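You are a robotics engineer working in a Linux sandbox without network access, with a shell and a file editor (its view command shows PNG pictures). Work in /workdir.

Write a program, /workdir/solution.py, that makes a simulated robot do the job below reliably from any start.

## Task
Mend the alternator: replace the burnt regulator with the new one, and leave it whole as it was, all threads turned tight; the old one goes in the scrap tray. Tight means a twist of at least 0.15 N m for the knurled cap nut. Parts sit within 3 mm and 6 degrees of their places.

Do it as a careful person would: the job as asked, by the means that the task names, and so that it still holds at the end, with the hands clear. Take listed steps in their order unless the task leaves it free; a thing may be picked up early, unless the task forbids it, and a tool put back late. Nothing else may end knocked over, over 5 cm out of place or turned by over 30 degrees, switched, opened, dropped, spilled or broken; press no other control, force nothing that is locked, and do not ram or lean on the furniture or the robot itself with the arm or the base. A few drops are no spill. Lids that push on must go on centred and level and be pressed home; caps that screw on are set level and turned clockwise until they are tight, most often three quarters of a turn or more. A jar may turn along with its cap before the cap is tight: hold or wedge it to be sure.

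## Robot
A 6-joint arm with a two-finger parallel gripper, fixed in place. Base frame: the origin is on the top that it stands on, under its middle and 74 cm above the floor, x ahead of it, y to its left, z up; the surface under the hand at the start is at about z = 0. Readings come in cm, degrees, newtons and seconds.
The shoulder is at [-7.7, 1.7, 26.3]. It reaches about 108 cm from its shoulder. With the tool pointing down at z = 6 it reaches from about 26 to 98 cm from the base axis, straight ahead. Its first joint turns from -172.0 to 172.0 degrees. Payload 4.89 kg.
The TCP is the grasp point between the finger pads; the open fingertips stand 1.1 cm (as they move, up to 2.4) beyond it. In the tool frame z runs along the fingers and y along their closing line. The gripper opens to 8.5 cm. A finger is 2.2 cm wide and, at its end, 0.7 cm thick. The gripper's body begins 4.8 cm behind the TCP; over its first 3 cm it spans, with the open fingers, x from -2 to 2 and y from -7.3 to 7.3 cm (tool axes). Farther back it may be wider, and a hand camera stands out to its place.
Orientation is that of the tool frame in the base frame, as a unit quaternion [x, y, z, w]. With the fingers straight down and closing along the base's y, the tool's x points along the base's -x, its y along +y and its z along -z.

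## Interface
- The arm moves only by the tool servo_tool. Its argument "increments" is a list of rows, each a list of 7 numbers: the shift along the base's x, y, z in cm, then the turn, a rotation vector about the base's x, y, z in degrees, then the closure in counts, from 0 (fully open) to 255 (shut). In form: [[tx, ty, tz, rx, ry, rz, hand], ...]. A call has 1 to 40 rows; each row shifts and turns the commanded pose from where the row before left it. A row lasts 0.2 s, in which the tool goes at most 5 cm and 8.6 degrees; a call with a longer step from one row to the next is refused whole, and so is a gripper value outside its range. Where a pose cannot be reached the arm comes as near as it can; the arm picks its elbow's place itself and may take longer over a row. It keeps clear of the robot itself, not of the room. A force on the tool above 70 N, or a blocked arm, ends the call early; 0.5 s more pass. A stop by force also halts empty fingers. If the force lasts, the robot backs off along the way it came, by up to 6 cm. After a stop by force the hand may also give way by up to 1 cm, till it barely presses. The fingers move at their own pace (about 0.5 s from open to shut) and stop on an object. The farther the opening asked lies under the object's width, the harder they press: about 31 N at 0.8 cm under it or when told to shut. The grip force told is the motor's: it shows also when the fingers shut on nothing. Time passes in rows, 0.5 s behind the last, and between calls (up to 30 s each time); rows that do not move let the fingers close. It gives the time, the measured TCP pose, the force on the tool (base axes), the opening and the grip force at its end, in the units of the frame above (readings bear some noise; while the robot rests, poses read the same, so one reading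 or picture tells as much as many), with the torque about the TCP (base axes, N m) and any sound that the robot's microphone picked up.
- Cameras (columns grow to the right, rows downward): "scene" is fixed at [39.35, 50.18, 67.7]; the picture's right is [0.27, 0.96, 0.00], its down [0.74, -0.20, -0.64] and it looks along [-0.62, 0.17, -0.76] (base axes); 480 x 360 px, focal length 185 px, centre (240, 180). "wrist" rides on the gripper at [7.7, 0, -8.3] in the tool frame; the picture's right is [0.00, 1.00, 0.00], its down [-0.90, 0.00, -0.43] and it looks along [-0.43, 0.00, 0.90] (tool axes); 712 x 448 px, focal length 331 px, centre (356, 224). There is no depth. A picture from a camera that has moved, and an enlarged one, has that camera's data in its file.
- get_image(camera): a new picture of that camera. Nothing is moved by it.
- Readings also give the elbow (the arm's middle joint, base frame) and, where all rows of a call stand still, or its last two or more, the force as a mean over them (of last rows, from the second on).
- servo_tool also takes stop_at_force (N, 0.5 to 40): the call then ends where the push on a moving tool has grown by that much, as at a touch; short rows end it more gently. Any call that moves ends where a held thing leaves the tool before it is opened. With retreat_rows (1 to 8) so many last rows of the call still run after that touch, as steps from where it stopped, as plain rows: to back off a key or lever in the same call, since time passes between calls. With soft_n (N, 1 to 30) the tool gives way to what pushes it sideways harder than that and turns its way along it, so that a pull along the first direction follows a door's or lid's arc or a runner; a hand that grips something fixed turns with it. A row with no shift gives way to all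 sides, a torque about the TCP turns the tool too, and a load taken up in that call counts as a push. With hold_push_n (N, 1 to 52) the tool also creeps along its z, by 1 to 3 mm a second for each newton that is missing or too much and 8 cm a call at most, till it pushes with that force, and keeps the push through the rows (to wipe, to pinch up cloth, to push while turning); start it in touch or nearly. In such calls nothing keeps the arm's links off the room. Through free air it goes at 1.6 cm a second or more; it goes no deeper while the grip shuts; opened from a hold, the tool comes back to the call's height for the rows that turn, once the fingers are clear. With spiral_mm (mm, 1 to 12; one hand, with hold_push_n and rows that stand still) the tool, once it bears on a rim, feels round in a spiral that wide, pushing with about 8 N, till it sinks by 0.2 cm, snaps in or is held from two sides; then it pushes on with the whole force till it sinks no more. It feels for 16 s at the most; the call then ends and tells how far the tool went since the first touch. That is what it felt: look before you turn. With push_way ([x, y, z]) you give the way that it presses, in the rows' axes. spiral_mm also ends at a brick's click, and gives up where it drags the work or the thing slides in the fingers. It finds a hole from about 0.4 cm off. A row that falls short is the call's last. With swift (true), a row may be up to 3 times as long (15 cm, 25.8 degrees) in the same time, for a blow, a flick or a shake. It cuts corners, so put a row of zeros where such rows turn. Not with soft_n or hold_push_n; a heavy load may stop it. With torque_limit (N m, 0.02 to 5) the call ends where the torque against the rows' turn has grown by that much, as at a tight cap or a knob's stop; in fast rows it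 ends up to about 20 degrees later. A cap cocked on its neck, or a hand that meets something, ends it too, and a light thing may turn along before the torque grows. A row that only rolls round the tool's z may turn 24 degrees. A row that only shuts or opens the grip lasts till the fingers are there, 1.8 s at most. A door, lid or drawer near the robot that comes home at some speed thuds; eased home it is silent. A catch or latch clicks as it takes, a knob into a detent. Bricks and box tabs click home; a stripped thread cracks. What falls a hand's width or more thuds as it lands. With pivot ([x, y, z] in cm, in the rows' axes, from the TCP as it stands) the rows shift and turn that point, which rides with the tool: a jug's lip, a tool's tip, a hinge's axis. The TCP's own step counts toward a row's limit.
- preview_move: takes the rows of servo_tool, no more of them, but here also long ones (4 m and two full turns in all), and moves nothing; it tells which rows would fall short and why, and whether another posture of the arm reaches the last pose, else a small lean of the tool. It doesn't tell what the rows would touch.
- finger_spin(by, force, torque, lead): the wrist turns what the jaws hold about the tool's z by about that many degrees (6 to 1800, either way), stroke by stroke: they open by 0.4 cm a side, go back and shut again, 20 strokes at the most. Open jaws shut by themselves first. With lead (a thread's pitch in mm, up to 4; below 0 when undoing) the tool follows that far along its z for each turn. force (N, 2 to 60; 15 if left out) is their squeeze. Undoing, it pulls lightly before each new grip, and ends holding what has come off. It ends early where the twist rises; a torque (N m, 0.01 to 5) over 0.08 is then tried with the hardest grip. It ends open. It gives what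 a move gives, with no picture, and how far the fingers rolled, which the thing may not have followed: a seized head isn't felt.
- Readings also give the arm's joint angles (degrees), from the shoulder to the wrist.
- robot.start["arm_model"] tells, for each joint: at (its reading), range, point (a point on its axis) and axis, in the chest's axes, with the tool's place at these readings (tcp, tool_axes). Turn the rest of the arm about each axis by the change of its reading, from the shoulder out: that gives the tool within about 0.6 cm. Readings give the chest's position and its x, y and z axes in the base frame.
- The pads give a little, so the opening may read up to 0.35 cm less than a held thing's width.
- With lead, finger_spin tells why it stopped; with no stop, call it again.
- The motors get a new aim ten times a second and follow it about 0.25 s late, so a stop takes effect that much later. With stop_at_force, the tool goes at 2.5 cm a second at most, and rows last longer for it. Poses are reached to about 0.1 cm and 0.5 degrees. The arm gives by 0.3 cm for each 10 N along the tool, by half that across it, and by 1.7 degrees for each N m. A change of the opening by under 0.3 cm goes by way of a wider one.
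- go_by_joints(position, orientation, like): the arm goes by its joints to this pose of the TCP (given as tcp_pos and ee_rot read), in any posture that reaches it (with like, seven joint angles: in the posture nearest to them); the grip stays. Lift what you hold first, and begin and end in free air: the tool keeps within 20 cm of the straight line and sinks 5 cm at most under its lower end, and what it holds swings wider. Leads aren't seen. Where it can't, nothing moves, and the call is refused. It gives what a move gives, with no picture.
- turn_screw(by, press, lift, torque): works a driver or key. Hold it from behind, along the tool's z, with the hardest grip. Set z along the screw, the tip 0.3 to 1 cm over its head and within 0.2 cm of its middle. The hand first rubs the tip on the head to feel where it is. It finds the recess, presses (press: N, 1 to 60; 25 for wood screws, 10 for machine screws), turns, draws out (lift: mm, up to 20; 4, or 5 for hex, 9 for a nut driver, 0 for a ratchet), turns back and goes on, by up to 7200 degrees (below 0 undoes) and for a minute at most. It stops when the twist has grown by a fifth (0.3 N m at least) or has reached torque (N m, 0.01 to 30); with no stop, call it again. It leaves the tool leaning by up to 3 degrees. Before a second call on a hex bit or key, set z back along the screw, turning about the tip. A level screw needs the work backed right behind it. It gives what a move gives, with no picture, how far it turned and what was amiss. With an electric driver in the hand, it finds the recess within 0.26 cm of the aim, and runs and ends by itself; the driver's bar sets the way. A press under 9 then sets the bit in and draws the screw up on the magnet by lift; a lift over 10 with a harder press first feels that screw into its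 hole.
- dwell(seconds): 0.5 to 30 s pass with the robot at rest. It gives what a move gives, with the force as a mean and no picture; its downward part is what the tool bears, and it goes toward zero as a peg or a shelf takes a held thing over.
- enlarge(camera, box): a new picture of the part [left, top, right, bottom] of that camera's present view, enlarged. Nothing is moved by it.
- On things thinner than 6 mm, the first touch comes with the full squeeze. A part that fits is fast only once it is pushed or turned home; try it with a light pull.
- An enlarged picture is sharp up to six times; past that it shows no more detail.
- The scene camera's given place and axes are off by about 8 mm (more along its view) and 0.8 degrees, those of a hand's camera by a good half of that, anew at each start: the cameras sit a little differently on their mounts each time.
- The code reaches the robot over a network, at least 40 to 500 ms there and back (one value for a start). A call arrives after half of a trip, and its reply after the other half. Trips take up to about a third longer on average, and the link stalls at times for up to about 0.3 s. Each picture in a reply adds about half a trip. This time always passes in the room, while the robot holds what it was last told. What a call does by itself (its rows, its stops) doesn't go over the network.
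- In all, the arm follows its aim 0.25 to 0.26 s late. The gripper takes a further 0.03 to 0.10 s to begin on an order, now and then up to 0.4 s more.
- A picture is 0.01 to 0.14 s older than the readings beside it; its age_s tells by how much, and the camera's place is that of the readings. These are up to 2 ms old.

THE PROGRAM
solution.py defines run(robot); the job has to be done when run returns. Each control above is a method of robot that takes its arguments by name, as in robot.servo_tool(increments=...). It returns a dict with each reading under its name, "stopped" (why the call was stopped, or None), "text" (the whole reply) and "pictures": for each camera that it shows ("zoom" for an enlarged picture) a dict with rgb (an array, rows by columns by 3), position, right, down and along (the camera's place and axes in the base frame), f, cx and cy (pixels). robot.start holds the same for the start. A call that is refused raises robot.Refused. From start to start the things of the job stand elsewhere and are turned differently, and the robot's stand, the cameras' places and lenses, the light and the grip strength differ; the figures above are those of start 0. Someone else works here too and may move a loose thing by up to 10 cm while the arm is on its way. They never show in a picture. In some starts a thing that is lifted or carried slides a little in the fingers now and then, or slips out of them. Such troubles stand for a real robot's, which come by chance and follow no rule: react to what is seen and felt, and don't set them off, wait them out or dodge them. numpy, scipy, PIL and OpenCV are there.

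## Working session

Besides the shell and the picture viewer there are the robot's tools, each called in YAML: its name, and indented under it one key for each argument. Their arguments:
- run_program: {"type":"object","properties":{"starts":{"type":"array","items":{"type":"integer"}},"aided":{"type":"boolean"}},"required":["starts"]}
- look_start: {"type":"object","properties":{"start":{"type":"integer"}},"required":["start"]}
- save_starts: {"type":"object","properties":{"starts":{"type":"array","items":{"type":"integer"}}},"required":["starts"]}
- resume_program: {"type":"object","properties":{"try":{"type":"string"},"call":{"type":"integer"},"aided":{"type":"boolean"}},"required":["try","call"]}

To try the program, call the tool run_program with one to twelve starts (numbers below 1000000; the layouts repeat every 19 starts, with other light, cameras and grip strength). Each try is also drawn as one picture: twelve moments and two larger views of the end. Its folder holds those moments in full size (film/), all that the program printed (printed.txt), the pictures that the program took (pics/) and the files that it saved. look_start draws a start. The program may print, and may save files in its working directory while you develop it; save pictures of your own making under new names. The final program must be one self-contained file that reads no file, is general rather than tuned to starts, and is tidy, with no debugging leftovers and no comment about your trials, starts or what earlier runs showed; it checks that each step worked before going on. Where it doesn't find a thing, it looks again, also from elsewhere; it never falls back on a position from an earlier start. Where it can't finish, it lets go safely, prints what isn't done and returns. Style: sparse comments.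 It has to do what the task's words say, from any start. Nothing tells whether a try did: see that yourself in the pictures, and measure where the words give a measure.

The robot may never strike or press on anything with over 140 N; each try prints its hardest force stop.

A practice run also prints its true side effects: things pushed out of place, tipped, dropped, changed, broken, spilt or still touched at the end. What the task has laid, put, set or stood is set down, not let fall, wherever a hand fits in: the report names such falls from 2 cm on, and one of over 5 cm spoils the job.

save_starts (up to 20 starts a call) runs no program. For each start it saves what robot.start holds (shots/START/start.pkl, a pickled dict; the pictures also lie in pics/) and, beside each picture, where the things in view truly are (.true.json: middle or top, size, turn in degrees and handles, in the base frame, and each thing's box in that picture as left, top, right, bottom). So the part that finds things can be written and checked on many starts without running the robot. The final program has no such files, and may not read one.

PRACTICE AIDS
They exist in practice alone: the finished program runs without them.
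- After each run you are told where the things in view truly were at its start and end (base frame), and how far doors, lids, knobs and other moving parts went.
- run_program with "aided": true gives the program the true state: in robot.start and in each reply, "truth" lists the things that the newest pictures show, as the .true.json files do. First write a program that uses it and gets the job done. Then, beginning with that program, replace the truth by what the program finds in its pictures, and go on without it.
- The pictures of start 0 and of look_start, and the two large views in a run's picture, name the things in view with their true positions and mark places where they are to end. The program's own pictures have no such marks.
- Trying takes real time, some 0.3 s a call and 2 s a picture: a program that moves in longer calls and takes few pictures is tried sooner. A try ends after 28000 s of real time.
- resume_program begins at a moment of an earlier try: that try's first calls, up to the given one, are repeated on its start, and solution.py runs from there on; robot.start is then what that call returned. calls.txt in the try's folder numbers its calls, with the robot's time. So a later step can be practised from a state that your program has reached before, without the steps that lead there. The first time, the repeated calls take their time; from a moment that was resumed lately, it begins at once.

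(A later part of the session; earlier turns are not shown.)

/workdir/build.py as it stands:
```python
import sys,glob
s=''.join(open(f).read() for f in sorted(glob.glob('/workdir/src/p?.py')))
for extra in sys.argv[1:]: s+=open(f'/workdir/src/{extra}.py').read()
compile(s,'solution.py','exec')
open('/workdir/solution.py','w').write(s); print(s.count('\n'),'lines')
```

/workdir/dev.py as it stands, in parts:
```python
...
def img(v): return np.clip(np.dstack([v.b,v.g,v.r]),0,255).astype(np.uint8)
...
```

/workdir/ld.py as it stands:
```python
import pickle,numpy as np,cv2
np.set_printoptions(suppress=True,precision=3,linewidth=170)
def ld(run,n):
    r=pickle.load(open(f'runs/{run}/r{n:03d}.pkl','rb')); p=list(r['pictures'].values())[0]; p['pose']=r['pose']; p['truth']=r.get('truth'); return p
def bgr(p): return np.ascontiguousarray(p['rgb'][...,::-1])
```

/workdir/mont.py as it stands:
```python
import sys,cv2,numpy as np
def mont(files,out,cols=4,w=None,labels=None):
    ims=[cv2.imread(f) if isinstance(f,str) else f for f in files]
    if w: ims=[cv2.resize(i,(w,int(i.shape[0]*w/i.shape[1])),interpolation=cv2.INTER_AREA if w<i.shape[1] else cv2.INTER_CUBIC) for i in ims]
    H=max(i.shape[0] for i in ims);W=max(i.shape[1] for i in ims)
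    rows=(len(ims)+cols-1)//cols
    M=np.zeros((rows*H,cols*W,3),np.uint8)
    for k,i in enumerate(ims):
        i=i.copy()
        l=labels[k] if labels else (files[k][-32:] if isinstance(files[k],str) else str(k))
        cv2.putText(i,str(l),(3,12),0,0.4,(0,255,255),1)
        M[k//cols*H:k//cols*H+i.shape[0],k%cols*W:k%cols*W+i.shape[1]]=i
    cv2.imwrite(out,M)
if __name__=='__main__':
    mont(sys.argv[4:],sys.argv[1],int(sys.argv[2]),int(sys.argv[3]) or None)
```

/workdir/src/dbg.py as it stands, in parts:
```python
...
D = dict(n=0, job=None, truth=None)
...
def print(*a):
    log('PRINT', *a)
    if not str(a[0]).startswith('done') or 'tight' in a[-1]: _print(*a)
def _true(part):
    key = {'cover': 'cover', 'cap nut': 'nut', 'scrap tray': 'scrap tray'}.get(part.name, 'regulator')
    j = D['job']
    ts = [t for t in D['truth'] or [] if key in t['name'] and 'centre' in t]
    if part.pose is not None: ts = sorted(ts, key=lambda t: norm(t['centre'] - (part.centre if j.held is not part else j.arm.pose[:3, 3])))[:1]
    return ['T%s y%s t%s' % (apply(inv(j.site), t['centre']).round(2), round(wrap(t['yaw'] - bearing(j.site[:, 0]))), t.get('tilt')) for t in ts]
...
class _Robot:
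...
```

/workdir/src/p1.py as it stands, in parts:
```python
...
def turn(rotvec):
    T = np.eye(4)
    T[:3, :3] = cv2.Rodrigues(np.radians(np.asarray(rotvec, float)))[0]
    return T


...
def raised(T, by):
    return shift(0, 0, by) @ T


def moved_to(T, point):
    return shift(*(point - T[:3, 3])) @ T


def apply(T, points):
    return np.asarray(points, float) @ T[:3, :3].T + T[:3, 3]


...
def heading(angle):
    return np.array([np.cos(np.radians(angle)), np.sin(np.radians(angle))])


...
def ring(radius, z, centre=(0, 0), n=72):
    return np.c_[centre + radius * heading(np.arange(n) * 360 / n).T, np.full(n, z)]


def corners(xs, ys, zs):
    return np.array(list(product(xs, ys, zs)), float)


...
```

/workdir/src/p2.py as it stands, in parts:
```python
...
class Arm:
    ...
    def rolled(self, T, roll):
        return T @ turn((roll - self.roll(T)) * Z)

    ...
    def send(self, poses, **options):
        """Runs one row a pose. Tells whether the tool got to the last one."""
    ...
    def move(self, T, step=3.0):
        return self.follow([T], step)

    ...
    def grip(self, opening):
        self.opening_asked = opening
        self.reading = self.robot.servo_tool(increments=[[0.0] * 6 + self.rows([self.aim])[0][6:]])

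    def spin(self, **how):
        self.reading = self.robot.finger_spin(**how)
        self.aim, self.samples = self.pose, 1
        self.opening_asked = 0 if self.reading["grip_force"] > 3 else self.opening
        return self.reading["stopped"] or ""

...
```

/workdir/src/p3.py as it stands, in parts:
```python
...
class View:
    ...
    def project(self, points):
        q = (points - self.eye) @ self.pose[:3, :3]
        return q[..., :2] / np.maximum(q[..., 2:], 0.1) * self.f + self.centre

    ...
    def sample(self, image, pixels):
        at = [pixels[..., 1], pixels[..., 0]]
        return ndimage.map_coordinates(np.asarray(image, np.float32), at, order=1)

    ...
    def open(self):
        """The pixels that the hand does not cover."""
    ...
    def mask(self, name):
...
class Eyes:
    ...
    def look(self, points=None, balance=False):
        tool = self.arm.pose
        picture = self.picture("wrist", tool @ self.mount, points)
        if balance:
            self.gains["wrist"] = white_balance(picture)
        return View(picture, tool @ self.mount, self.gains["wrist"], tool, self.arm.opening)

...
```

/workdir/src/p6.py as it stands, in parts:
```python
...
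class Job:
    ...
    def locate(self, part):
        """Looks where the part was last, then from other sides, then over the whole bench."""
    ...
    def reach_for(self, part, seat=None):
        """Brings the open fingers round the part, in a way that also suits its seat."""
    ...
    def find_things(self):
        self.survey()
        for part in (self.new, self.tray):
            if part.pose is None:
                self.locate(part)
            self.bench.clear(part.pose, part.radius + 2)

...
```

```bash
cd /workdir; grep -B4 -m1 "did not get hold" runs/013_start0/log.txt | cut -c1-200; grep -B7 -A3 "stopped on its way" runs/013_start12/log.txt | cut -c1-420; grep -h "servo_tool\|preview" runs/013_start*/log.txt | grep -v thud | cut -c1-260 | head -20
cat >> dev.py <<'EOF'
def V(run,n):
    d=pickle.load(open(f'runs/{run}/v{n:03d}.pkl','rb')); p=d['pic']; p['rgb']=cv2.imdecode(p['rgb'],1)
    v=View(p,d['pose'],d['gains'],d['tool'],d['opening']); v.d=d; return v
EOF
python3 -c "
from dev import *
L=[('013_start0',n) for n in range(66,70)]+[('013_start1',n) for n in range(48,52)]+[('013_start12',n) for n in (51,52,63,64)]+[('013_start7',n) for n in range(21,25)]
mont([img(V(*l)) for l in L],'tmp/m.png',4,420,[str(l) for l in L])"
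```

```text
 963.1    > servo_tool {} tcp_pos: [-0.9, 46.93, 22.71] | wrist_force: [0.4, 0.8, 0.1] | mean force: [-0.17, 0.25, -0.11] | ft_torque: [0.01, 0.01, -0.04] | gripper_width: 3.87 | grip_force: 0.0 | hea
 971.9 PRINT alternator cover moved 2.6 z 2.7 tilt 0 v 98
 976.4 v98 sight cover True [-2.3  17.44  0.09] r[  0.1  -0.  -95.5] [0.68] T[-2.29 17.41  2.7 ] y29 t0
 982.6 v99 sight cover True [-2.29 17.45  0.09] r[  0.1  -0.  -95.6] [0.64] T[-2.29 17.41  2.7 ] y29 t0
 987.8 PRINT the fingers did not get hold of the cover
1032.8 v99 hold burnt regulator [ 0.01  0.   -0.08] r[0.1 0.  0.4] w 4.38 [0.9, 0.9] at [17.25  9.99 17.09] r[-0.6  0.4 14.8] T[17.17 10.23 18.2 ] y15 t0
1032.8    > servo_tool {} tcp_pos: [46.52, 37.32, 19.58] | wrist_force: [-0.2, 0.2, 0.1] | mean force: [0.17, -0.52, 0.04] | ft_torque: [0.02, 0.02, -0.01] | gripper_width: 5.93 | grip_force: 0.1 | heard: thud
1041.8 PRINT burnt regulator moved 0.2 z 1.1 tilt 0 v 101
1046.7 v101 sight burnt regulator True [17.26  9.99  0.01] r[-0.1 -0.  15.1] [0.23, 1.0, 0.79] T[17.17 10.23  1.1 ] y15 t0
1051.3 v102 sight burnt regulator True [17.27  9.98  0.02] r[-0.2 -0.  15.1] [0.93] T[17.17 10.23  1.1 ] y15 t0
1058.6 v103 hold burnt regulator [0.06 0.01 0.03] r[ 0.2  0.1 -0.2] w 4.4 [0.94] at [17.26 10.01  0.05] r[-0.3 -0.  15.2] T[17.17 10.23  1.1 ] y15 t0
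1061.0    > servo_tool {} tcp_pos: [46.54, 37.32, 5.62] | wrist_force: [0.6, -0.3, 0.8] | ft_torque: [0.03, 0.02, -0.01] | gripper_width: 0.0 | grip_force: 24.0 | stopped in row 1: the held thing left the tool; the commanded pose is now the measured one
1062.1 PRINT the arm was stopped on its way
1071.1 v104 sight burnt regulator True [16.76 10.07  0.01] r[-0.1 -0.  20.3] [0.12, 1.0, 0.76] T[16.68 10.3   1.1 ] y20 t0
1076.2 v105 sight burnt regulator True [16.76 10.05  0.01] r[-0.2 -0.  20.4] [0.91] T[16.68 10.3   1.1 ] y20 t0
1083.5 v106 hold burnt regulator [-0.02  0.01 -0.07] r[0.1 0.2 0. ] w 4.41 [0.9] at [16.72 10.06  0.01] r[ 0.3  0.2 20.3] T[16.68 10.3   1.1 ] y20 t0
 492.4    preview: row 4 (row 4: the arm would meet the robot's body; short by 2.5 cm and 0.0 degrees; no clear posture reaches t
 492.4    preview: row 4 (row 4: the arm would meet the robot's body; short by 3.5 cm and 7.0 degrees; no clear posture reaches t
1061.0    > servo_tool {} tcp_pos: [46.54, 37.32, 5.62] | wrist_force: [0.6, -0.3, 0.8] | ft_torque: [0.03, 0.02, -0.01] | gripper_width: 0.0 | grip_force: 24.0 | stopped in row 1: the held thing left the tool; the commanded pose is now the measured one
```

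View /workdir/tmp/m.png

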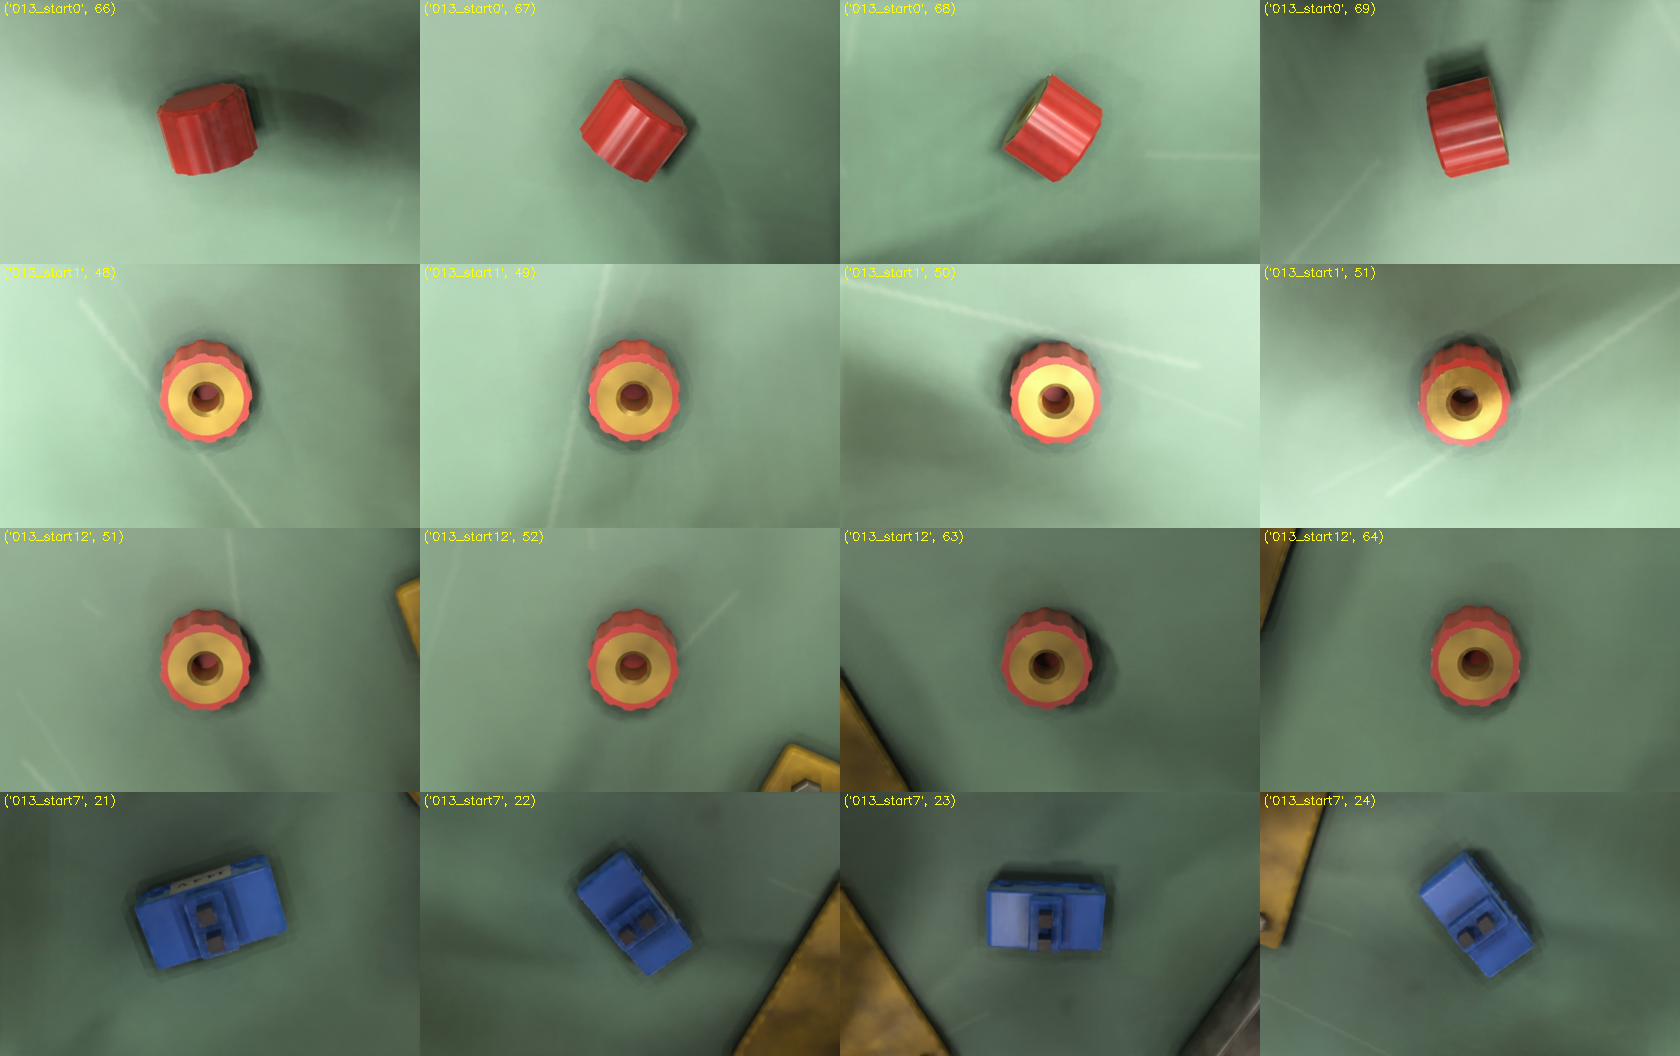

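```bash
cd /workdir && cat > src/x2.py <<'EOF'

def run(robot):
    rb=_Robot(robot); j=Job(rb); arm=j.arm
    j.find_things()
    def curve(nut,step,n,top):
        j.reach_for(nut); arm.move(arm.rolled(arm.aim,-100)); arm.grip(0); out=[]; q0=arm.reading['joint angles'][6]
        for i in range(n):
            arm.send([arm.aim@turn(step*Z)]); h=arm.reading.get('heard'); r=[rb.dwell(seconds=0.5) for _ in range(3)]
            t=np.mean([q['ft_torque'][2] for q in r])
            out.append('%.0f:%.2f%s'%(r[0]['joint angles'][6]-q0,t,h or ''))
            if abs(t)>top or h: break
        print(*out); j.eyes.look(); print(_true(nut)); arm.grip(3.8); arm.move(raised(arm.aim,3))
    a,b=j.nuts
    j.locate(a); j.reach_for(a); print(arm.spin(by=720,lead=1.0,force=25,torque=0.25),arm.reading['fingers rolled']); j.eyes.look(); print(_true(a))
    curve(a,1,14,0.4)
    j.locate(b); curve(b,4,55,2)
EOF
python3 build.py dbg x2; python3 -c "
from dev import *
ims=[]
for r,n in (('012_start4',26),('012_start3',25),('012_start6',27),('012_start4',31),('012_start3',30),('012_start6',32)):
    v=V(r,n); a=img(v); b=a.copy(); b[v.mask('brown')]=(255,0,255); ims+=[a,b]
    T=v.d['poses'][4]; s=v.d['site']
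    f=lambda P:[round(float(np.median(v.sample(c,v.project(P))))) for c in (v.r,v.g,v.b)]
    print(f(apply(T,corners((-2,-1.2,1.2,2),(-.6,.6),(2.2,)))),[f(apply(s,ring(.25,12.0,4.1*heading(a)))) for a in (25,45,65,115)])
mont(ims,'tmp/m.png',4,420)"
```

```text
1302 lines
[84, 62, 50] [[0, 0, 0], [0, 0, 0], [0, 0, 0], [0, 0, 0]]
[0, 0, 0] [[0, 0, 0], [0, 0, 0], [0, 0, 0], [0, 0, 0]]
[77, 59, 47] [[0, 0, 0], [0, 0, 0], [0, 0, 0], [0, 0, 0]]
[73, 53, 43] [[0, 0, 0], [0, 0, 0], [0, 0, 0], [0, 0, 0]]
[0, 0, 0] [[0, 0, 0], [0, 0, 0], [0, 0, 0], [0, 0, 0]]
[75, 56, 45] [[0, 0, 0], [0, 0, 0], [0, 0, 0], [0, 0, 0]]
```

run_program:
  starts: [2,8]
  aided: true

```text
start 2: the program ran to its end; ended at 422 s after 342 calls; force stops 0; side effects: none; picture: runs/014_start2/film.png
truly, at the start (base frame, cm): regulator middle [8.4, 68.4, 1.1], turned 48.0 degrees; alternator cover middle [16.5, 52.0, 13.7], turned 90.0 degrees; knurled cap nut middle [16.5, 47.8, 14.9], turned 90.0 degrees; knurled cap nut middle [16.5, 56.2, 14.9], turned 90.0 degrees; alt scrap top [20.0, 75.8, 0.4], turned 157.0 degrees; scrap tray middle [20.0, 75.8, 1.4], turned 157.0 degrees
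truly, at the end (base frame, cm): regulator middle [8.4, 68.4, 1.1], turned 48.0 degrees; alternator cover middle [16.5, 52.0, 13.7], turned 90.0 degrees; knurled cap nut middle [16.5, 47.8, 14.9], turned 77.0 degrees; knurled cap nut middle [16.5, 56.2, 14.9], turned 78.0 degrees; alt scrap top [20.0, 75.8, 0.4], turned 157.0 degrees; scrap tray middle [20.0, 75.8, 1.4], turned 157.0 degrees; leaflet middle [-14.9, 81.9, 13.3], turned 93.0 degrees
the twist at the wrist rose to the torque asked for 573.0
['T[-4.19  0.01 14.9 ] y-12 t0']
1:0.00 2:-0.04 3:-0.04 4:-0.03 5:-0.05 6:-0.03 7:0.03 8:0.04 9:0.03 10:0.06 11:0.07 12:0.08 13:0.09 14:0.10
['T[-4.19  0.01 14.9 ] y-13 t0']
4:0.05 8:0.10 12:0.10 16:0.06 20:0.07 24:0.02 28:0.03 32:0.02 36:-0.02 40:0.06 44:0.10 48:0.06 52:0.07 56:0.03 60:-0.00 64:-0.02 68:-0.04 72:0.06 76:0.07 80:0.03 84:0.03 88:-0.02 92:-0.05 96:-0.05 100:0.03 104:0.08 108:0.05 112:0.06 116:0.01 120:0.02 124:-0.02 128:-0.06 132:0.04 136:0.09 140:0.04 144:0.04 148:0.04 152:0.03 156:-0.03 160:-0.02 164:0.05 168:0.07 172:0.09 176:0.04 180:0.01 184:-0.02 188:-0.02 192:0.04 196:0.07 200:0.08 204:0.06 208:0.02 212:0.00 216:-0.01 220:-0.03
['T[ 4.21  0.01 14.9 ] y-12 t0']

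start 8: the program ran to its end; ended at 445 s after 340 calls; force stops 0; side effects: none; picture: runs/014_start8/film.png
truly, at the start (base frame, cm): regulator middle [38.7, -21.8, 1.1], turned 19.0 degrees; alternator cover middle [52.0, -16.5, 13.7], turned 0.0 degrees; knurled cap nut middle [47.8, -16.5, 14.9], turned 0.0 degrees; knurled cap nut middle [56.2, -16.5, 14.9], turned 0.0 degrees; alt scrap top [76.4, -20.3, 0.4], turned 24.0 degrees; scrap tray middle [76.4, -20.3, 1.4], turned 24.0 degrees; leaflet middle [75.1, 9.9, 13.3], turned 0.0 degrees
truly, at the end (base frame, cm): regulator middle [38.7, -21.8, 1.1], turned 19.0 degrees; alternator cover middle [52.0, -16.5, 13.7], turned 0.0 degrees; knurled cap nut middle [47.8, -16.5, 14.9], turned -12.0 degrees; knurled cap nut middle [56.2, -16.5, 14.9], turned -15.0 degrees; alt scrap top [76.4, -20.3, 0.4], turned 24.0 degrees; scrap tray middle [76.4, -20.3, 1.4], turned 24.0 degrees; leaflet middle [75.1, 9.9, 13.3], turned 0.0 degrees
the twist at the wrist rose to the torque asked for 18.0
['T[-4.2  0.  14.9] y-9 t0']
1:0.10 2:0.11 3:0.10 4:0.06 5:0.14 6:0.08 7:0.05 8:0.05 9:0.06 10:0.04 11:0.04 12:-0.00 13:0.05 14:0.00
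['T[-4.2  0.  14.9] y-13 t0']
4:0.06 8:0.11 12:0.05 16:-0.00 20:-0.00 24:0.01 28:0.03 32:0.04 36:0.08 40:0.07 44:0.06 48:0.04 52:0.01 56:0.00 60:-0.02 64:0.07 68:0.13 72:0.07 76:0.04 80:-0.04 84:-0.02 88:-0.05 92:-0.00 96:0.14 100:0.09 104:0.08 108:0.03 112:0.03 116:-0.08 120:-0.05 124:0.05 128:0.07 132:0.08 136:0.06 140:0.01 144:-0.00 148:0.00 152:-0.03 156:0.04 160:0.10 164:0.11 168:0.05 172:0.02 176:-0.01 180:-0.01 184:-0.01 188:0.10 192:0.10 196:0.06 200:0.06 204:0.03 208:0.02 212:-0.03 216:0.03 220:0.07
['T[ 4.2   0.02 14.9 ] y-15 t0']
```

View /workdir/tmp/m.png

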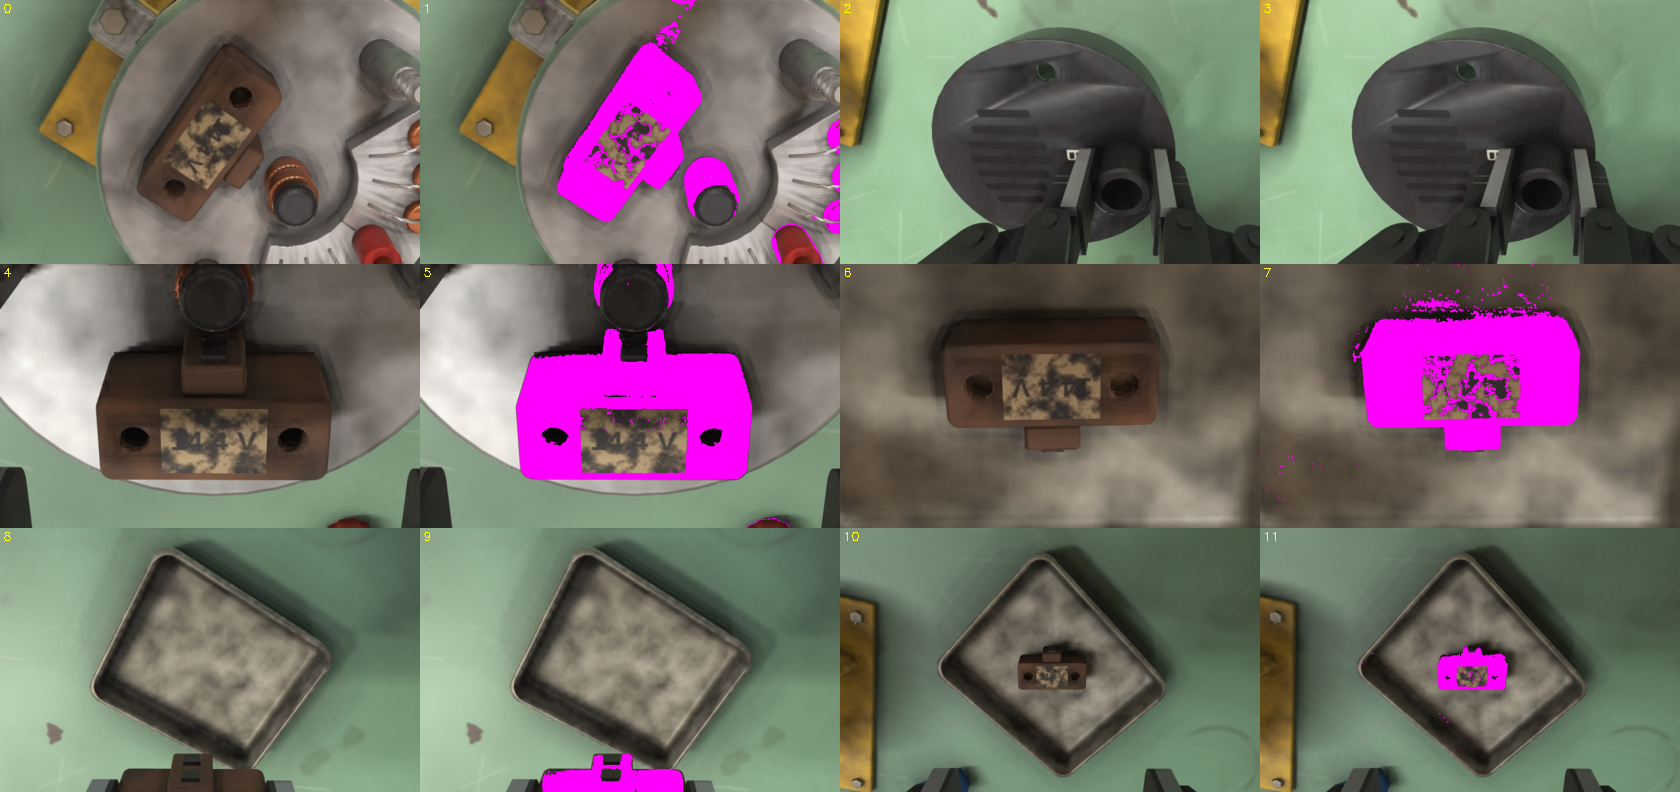

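```bash
cd /workdir && cat > src/x2.py <<'EOF'

def run(robot):
    rb=_Robot(robot); j=Job(rb); arm=j.arm
    j.find_things()
    def yaw(nut):
        D['truth']=robot.enlarge(camera='wrist',box=[236,170,476,370])['truth']; return (_true(nut) or ['y?'])[0].split('y')[1].split()[0]
    def curve(nut,sign,limits,rate=2,n=20):
        out=[]
        for L in limits:
            arm.grip(3.2); arm.move(arm.rolled(arm.aim,0)); arm.grip(0); q0=arm.reading['joint angles'][6]
            r=robot.servo_tool(increments=[[0,0,0,0,0,-sign*rate,255]]*n,torque_limit=L); arm.reading=r; arm.aim=moved_to(arm.pose,arm.aim[:3,3])
            out.append('L%.2f:%s rolled%.0f T%.2f yaw%s%s |'%(L,'stop' if r['stopped'] else 'free',r['joint angles'][6]-q0,r['ft_torque'][2],yaw(nut),r.get('heard') or ''))
            if not r['stopped']: break
        print(sign,*out)
    a,b=j.nuts
    j.locate(a); j.reach_for(a)
    curve(a,-1,(0.05,0.08,0.12,0.16,0.2,0.25,0.3,0.4,0.6),n=12)
    curve(a,1,(0.05,0.08,0.12,0.16,0.2,0.25,0.3,0.35,0.4,0.5,0.6))
    curve(a,-1,(0.05,0.08,0.12,0.16,0.2,0.25,0.3,0.4,0.6),n=12)
    arm.grip(3.8); arm.move(raised(arm.aim,3))
    j.locate(b); j.reach_for(b)
    arm.spin(by=-90,force=40); print('undone',yaw(b))
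    for t in (0.16,0.25,0.3,0.4,0.6):
        print(t,arm.spin(by=360,lead=1.0,force=40,torque=t),arm.reading['fingers rolled'],yaw(b),arm.reading.get('heard'))
    curve(b,-1,(0.05,0.08,0.12,0.16,0.2,0.25,0.3,0.4,0.6),n=12)
EOF
python3 build.py dbg x2
```

```text
1311 lines
```

run_program:
  starts: [2,8,9]
  aided: true

```text
start 2: the program ran to its end; ended at 346 s after 154 calls; force stops 0; side effects: alt cover is still touched; alt nut1 is still touched; picture: runs/015_start2/film.png
truly, at the start (base frame, cm): regulator middle [8.4, 68.4, 1.1], turned 48.0 degrees; alternator cover middle [16.5, 52.0, 13.7], turned 90.0 degrees; knurled cap nut middle [16.5, 47.8, 14.9], turned 90.0 degrees; knurled cap nut middle [16.5, 56.2, 14.9], turned 90.0 degrees; alt scrap top [20.0, 75.8, 0.4], turned 157.0 degrees; scrap tray middle [20.0, 75.8, 1.4], turned 157.0 degrees
truly, at the end (base frame, cm): regulator middle [8.4, 68.4, 1.1], turned 48.0 degrees; alternator cover middle [16.5, 52.0, 13.6], turned 90.0 degrees; knurled cap nut middle [16.5, 47.8, 14.9], turned 98.0 degrees; knurled cap nut middle [16.5, 56.2, 14.9], turned 53.0 degrees; alt scrap top [20.0, 75.8, 0.4], turned 157.0 degrees; scrap tray middle [20.0, 75.8, 1.4], turned 157.0 degrees; leaflet middle [-14.9, 81.9, 13.3], turned 93.0 degrees
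-1 L0.05:stop rolled-0 T0.14 yaw0 | L0.08:stop rolled-0 T0.03 yaw1 | L0.12:free rolled-24 T-0.01 yaw25 |
1 L0.05:stop rolled7 T0.02 yaw18 | L0.08:stop rolled11 T0.03 yaw8 | L0.12:stop rolled15 T-0.04 yaw0 | L0.16:stop rolled17 T-0.12 yaw-1 | L0.20:free rolled40 T0.18 yaw-8 |
-1 L0.05:stop rolled-1 T0.20 yaw-8 | L0.08:stop rolled-4 T0.17 yaw-8 | L0.12:stop rolled-4 T0.22 yaw-8 | L0.16:stop rolled-5 T0.23 yaw-8 | L0.20:stop rolled-7 T0.16 yaw-8 | L0.25:free rolled-24 T-0.09 yaw8 |
undone 9
0.16 the twist at the wrist rose to the torque asked for 2.0 -6 None
0.25  360.0 -12 None
0.3  360.0 -15 None
0.4  360.0 -37 None
0.6  360.0 -38 None
-1 L0.05:stop rolled-0 T0.16 yaw-38 | L0.08:stop rolled-1 T0.20 yaw-38 | L0.12:stop rolled-0 T0.19 yaw-38 | L0.16:stop rolled-1 T0.08 yaw-38 | L0.20:free rolled-24 T-0.10 yaw-37 |

start 8: the program ran to its end; ended at 392 s after 159 calls; force stops 0; side effects: alt cover is still touched; alt nut1 is still touched; picture: runs/015_start8/film.png
truly, at the start (base frame, cm): regulator middle [38.7, -21.8, 1.1], turned 19.0 degrees; alternator cover middle [52.0, -16.5, 13.7], turned 0.0 degrees; knurled cap nut middle [47.8, -16.5, 14.9], turned 0.0 degrees; knurled cap nut middle [56.2, -16.5, 14.9], turned 0.0 degrees; alt scrap top [76.4, -20.3, 0.4], turned 24.0 degrees; scrap tray middle [76.4, -20.3, 1.4], turned 24.0 degrees; leaflet middle [75.1, 9.9, 13.3], turned 0.0 degrees
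truly, at the end (base frame, cm): regulator middle [38.7, -21.8, 1.1], turned 19.0 degrees; alternator cover middle [52.0, -16.5, 13.6], turned 0.0 degrees; knurled cap nut middle [47.8, -16.5, 14.9], turned -3.0 degrees; knurled cap nut middle [56.2, -16.5, 14.9], turned -56.0 degrees; alt scrap top [76.4, -20.3, 0.4], turned 24.0 degrees; scrap tray middle [76.4, -20.3, 1.4], turned 24.0 degrees; leaflet middle [75.1, 9.9, 13.3], turned 0.0 degrees
-1 L0.05:stop rolled-0 T0.13 yaw2 | L0.08:free rolled-24 T0.03 yaw26 |
1 L0.05:stop rolled8 T-0.03 yaw18 | L0.08:stop rolled14 T-0.07 yaw4 | L0.12:stop rolled3 T-0.07 yaw2 | L0.16:stop rolled4 T-0.06 yaw1 | L0.20:stop rolled9 T-0.13 yaw-3 | L0.25:stop rolled18 T-0.08 yaw-8 | L0.30:free rolled40 T-0.07 yaw-10 |
-1 L0.05:stop rolled-0 T0.16 yaw-10 | L0.08:stop rolled-1 T0.18 yaw-10 | L0.12:stop rolled-1 T0.09 yaw-10 | L0.16:stop rolled-0 T0.12 yaw-10 | L0.20:stop rolled-16 T0.10 yaw-9 | L0.25:free rolled-24 T-0.19 yaw-3 |
undone 90
0.16 the twist at the wrist rose to the torque asked for 88.0 -9 None
0.25  360.0 -14 None
0.3 the twist at the wrist rose to the torque asked for 284.0 -48 None
0.4  360.0 -57 None
0.6  360.0 -58 None
-1 L0.05:stop rolled-0 T0.17 yaw-58 | L0.08:stop rolled-21 T0.14 yaw-58 | L0.12:stop rolled-0 T0.13 yaw-58 | L0.16:stop rolled-0 T0.09 yaw-58 | L0.20:free rolled-23 T-0.17 yaw-56 |

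start 9: the program ran to its end; ended at 346 s after 184 calls; force stops 0; side effects: alt cover is still touched; alt nut1 is still touched; picture: runs/015_start9/film.png
truly, at the start (base frame, cm): regulator middle [17.3, 65.7, 1.1], turned 160.0 degrees; alternator cover middle [11.5, 52.0, 13.7], turned 90.0 degrees; knurled cap nut middle [11.5, 47.8, 14.9], turned 90.0 degrees; knurled cap nut middle [11.5, 56.2, 14.9], turned 90.0 degrees; alt scrap top [14.3, 81.4, 0.4], turned 79.0 degrees
truly, at the end (base frame, cm): regulator middle [17.3, 65.7, 1.1], turned 160.0 degrees; alternator cover middle [11.5, 52.0, 13.7], turned 90.0 degrees; knurled cap nut middle [11.5, 47.8, 14.9], turned 104.0 degrees; knurled cap nut middle [11.5, 56.2, 14.9], turned 78.0 degrees; alt scrap top [14.3, 81.4, 0.4], turned 79.0 degrees; scrap tray middle [14.3, 81.4, 1.4], turned 79.0 degrees; leaflet middle [-13.0, 82.4, 13.3], turned 74.0 degrees
-1 L0.05:stop rolled-0 T0.10 yaw-1 | L0.08:stop rolled-1 T0.09 yaw-3 | L0.12:stop rolled-4 T0.19 yaw-3 | L0.16:stop rolled-5 T0.12 yaw-3 | L0.20:free rolled-24 T-0.02 yaw14 |
1 L0.05:stop rolled4 T-0.05 yaw10 | L0.08:stop rolled2 T-0.05 yaw9 | L0.12:stop rolled3 T-0.09 yaw6 | L0.16:stop rolled6 T-0.10 yaw0 | L0.20:stop rolled4 T-0.13 yaw-4 | L0.25:stop rolled6 T0.06 yaw-9 | L0.30:free rolled40 T0.16 yaw-10 |
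-1 L0.05:stop rolled-1 T0.12 yaw-10 | L0.08:stop rolled-0 T0.10 yaw-10 | L0.12:stop rolled-0 T0.05 yaw-10 | L0.16:stop rolled-1 T0.11 yaw-9 | L0.20:stop rolled-1 T0.11 yaw-8 | L0.25:free rolled-24 T-0.02 yaw14 |
undone 90
0.16 the twist at the wrist rose to the torque asked for 93.0 0 None
0.25 the twist at the wrist rose to the torque asked for 2.0 -9 None
0.3  360.0 -13 None
0.4  360.0 -14 None
0.6  360.0 -15 None
-1 L0.05:stop rolled-0 T0.04 yaw-15 | L0.08:stop rolled-0 T0.07 yaw-15 | L0.12:stop rolled-20 T0.13 yaw-14 | L0.16:stop rolled-0 T0.04 yaw-14 | L0.20:stop rolled-21 T0.14 yaw-14 | L0.25:stop rolled-23 T0.04 yaw-13 | L0.30:free rolled-24 T-0.12 yaw-12 |
```

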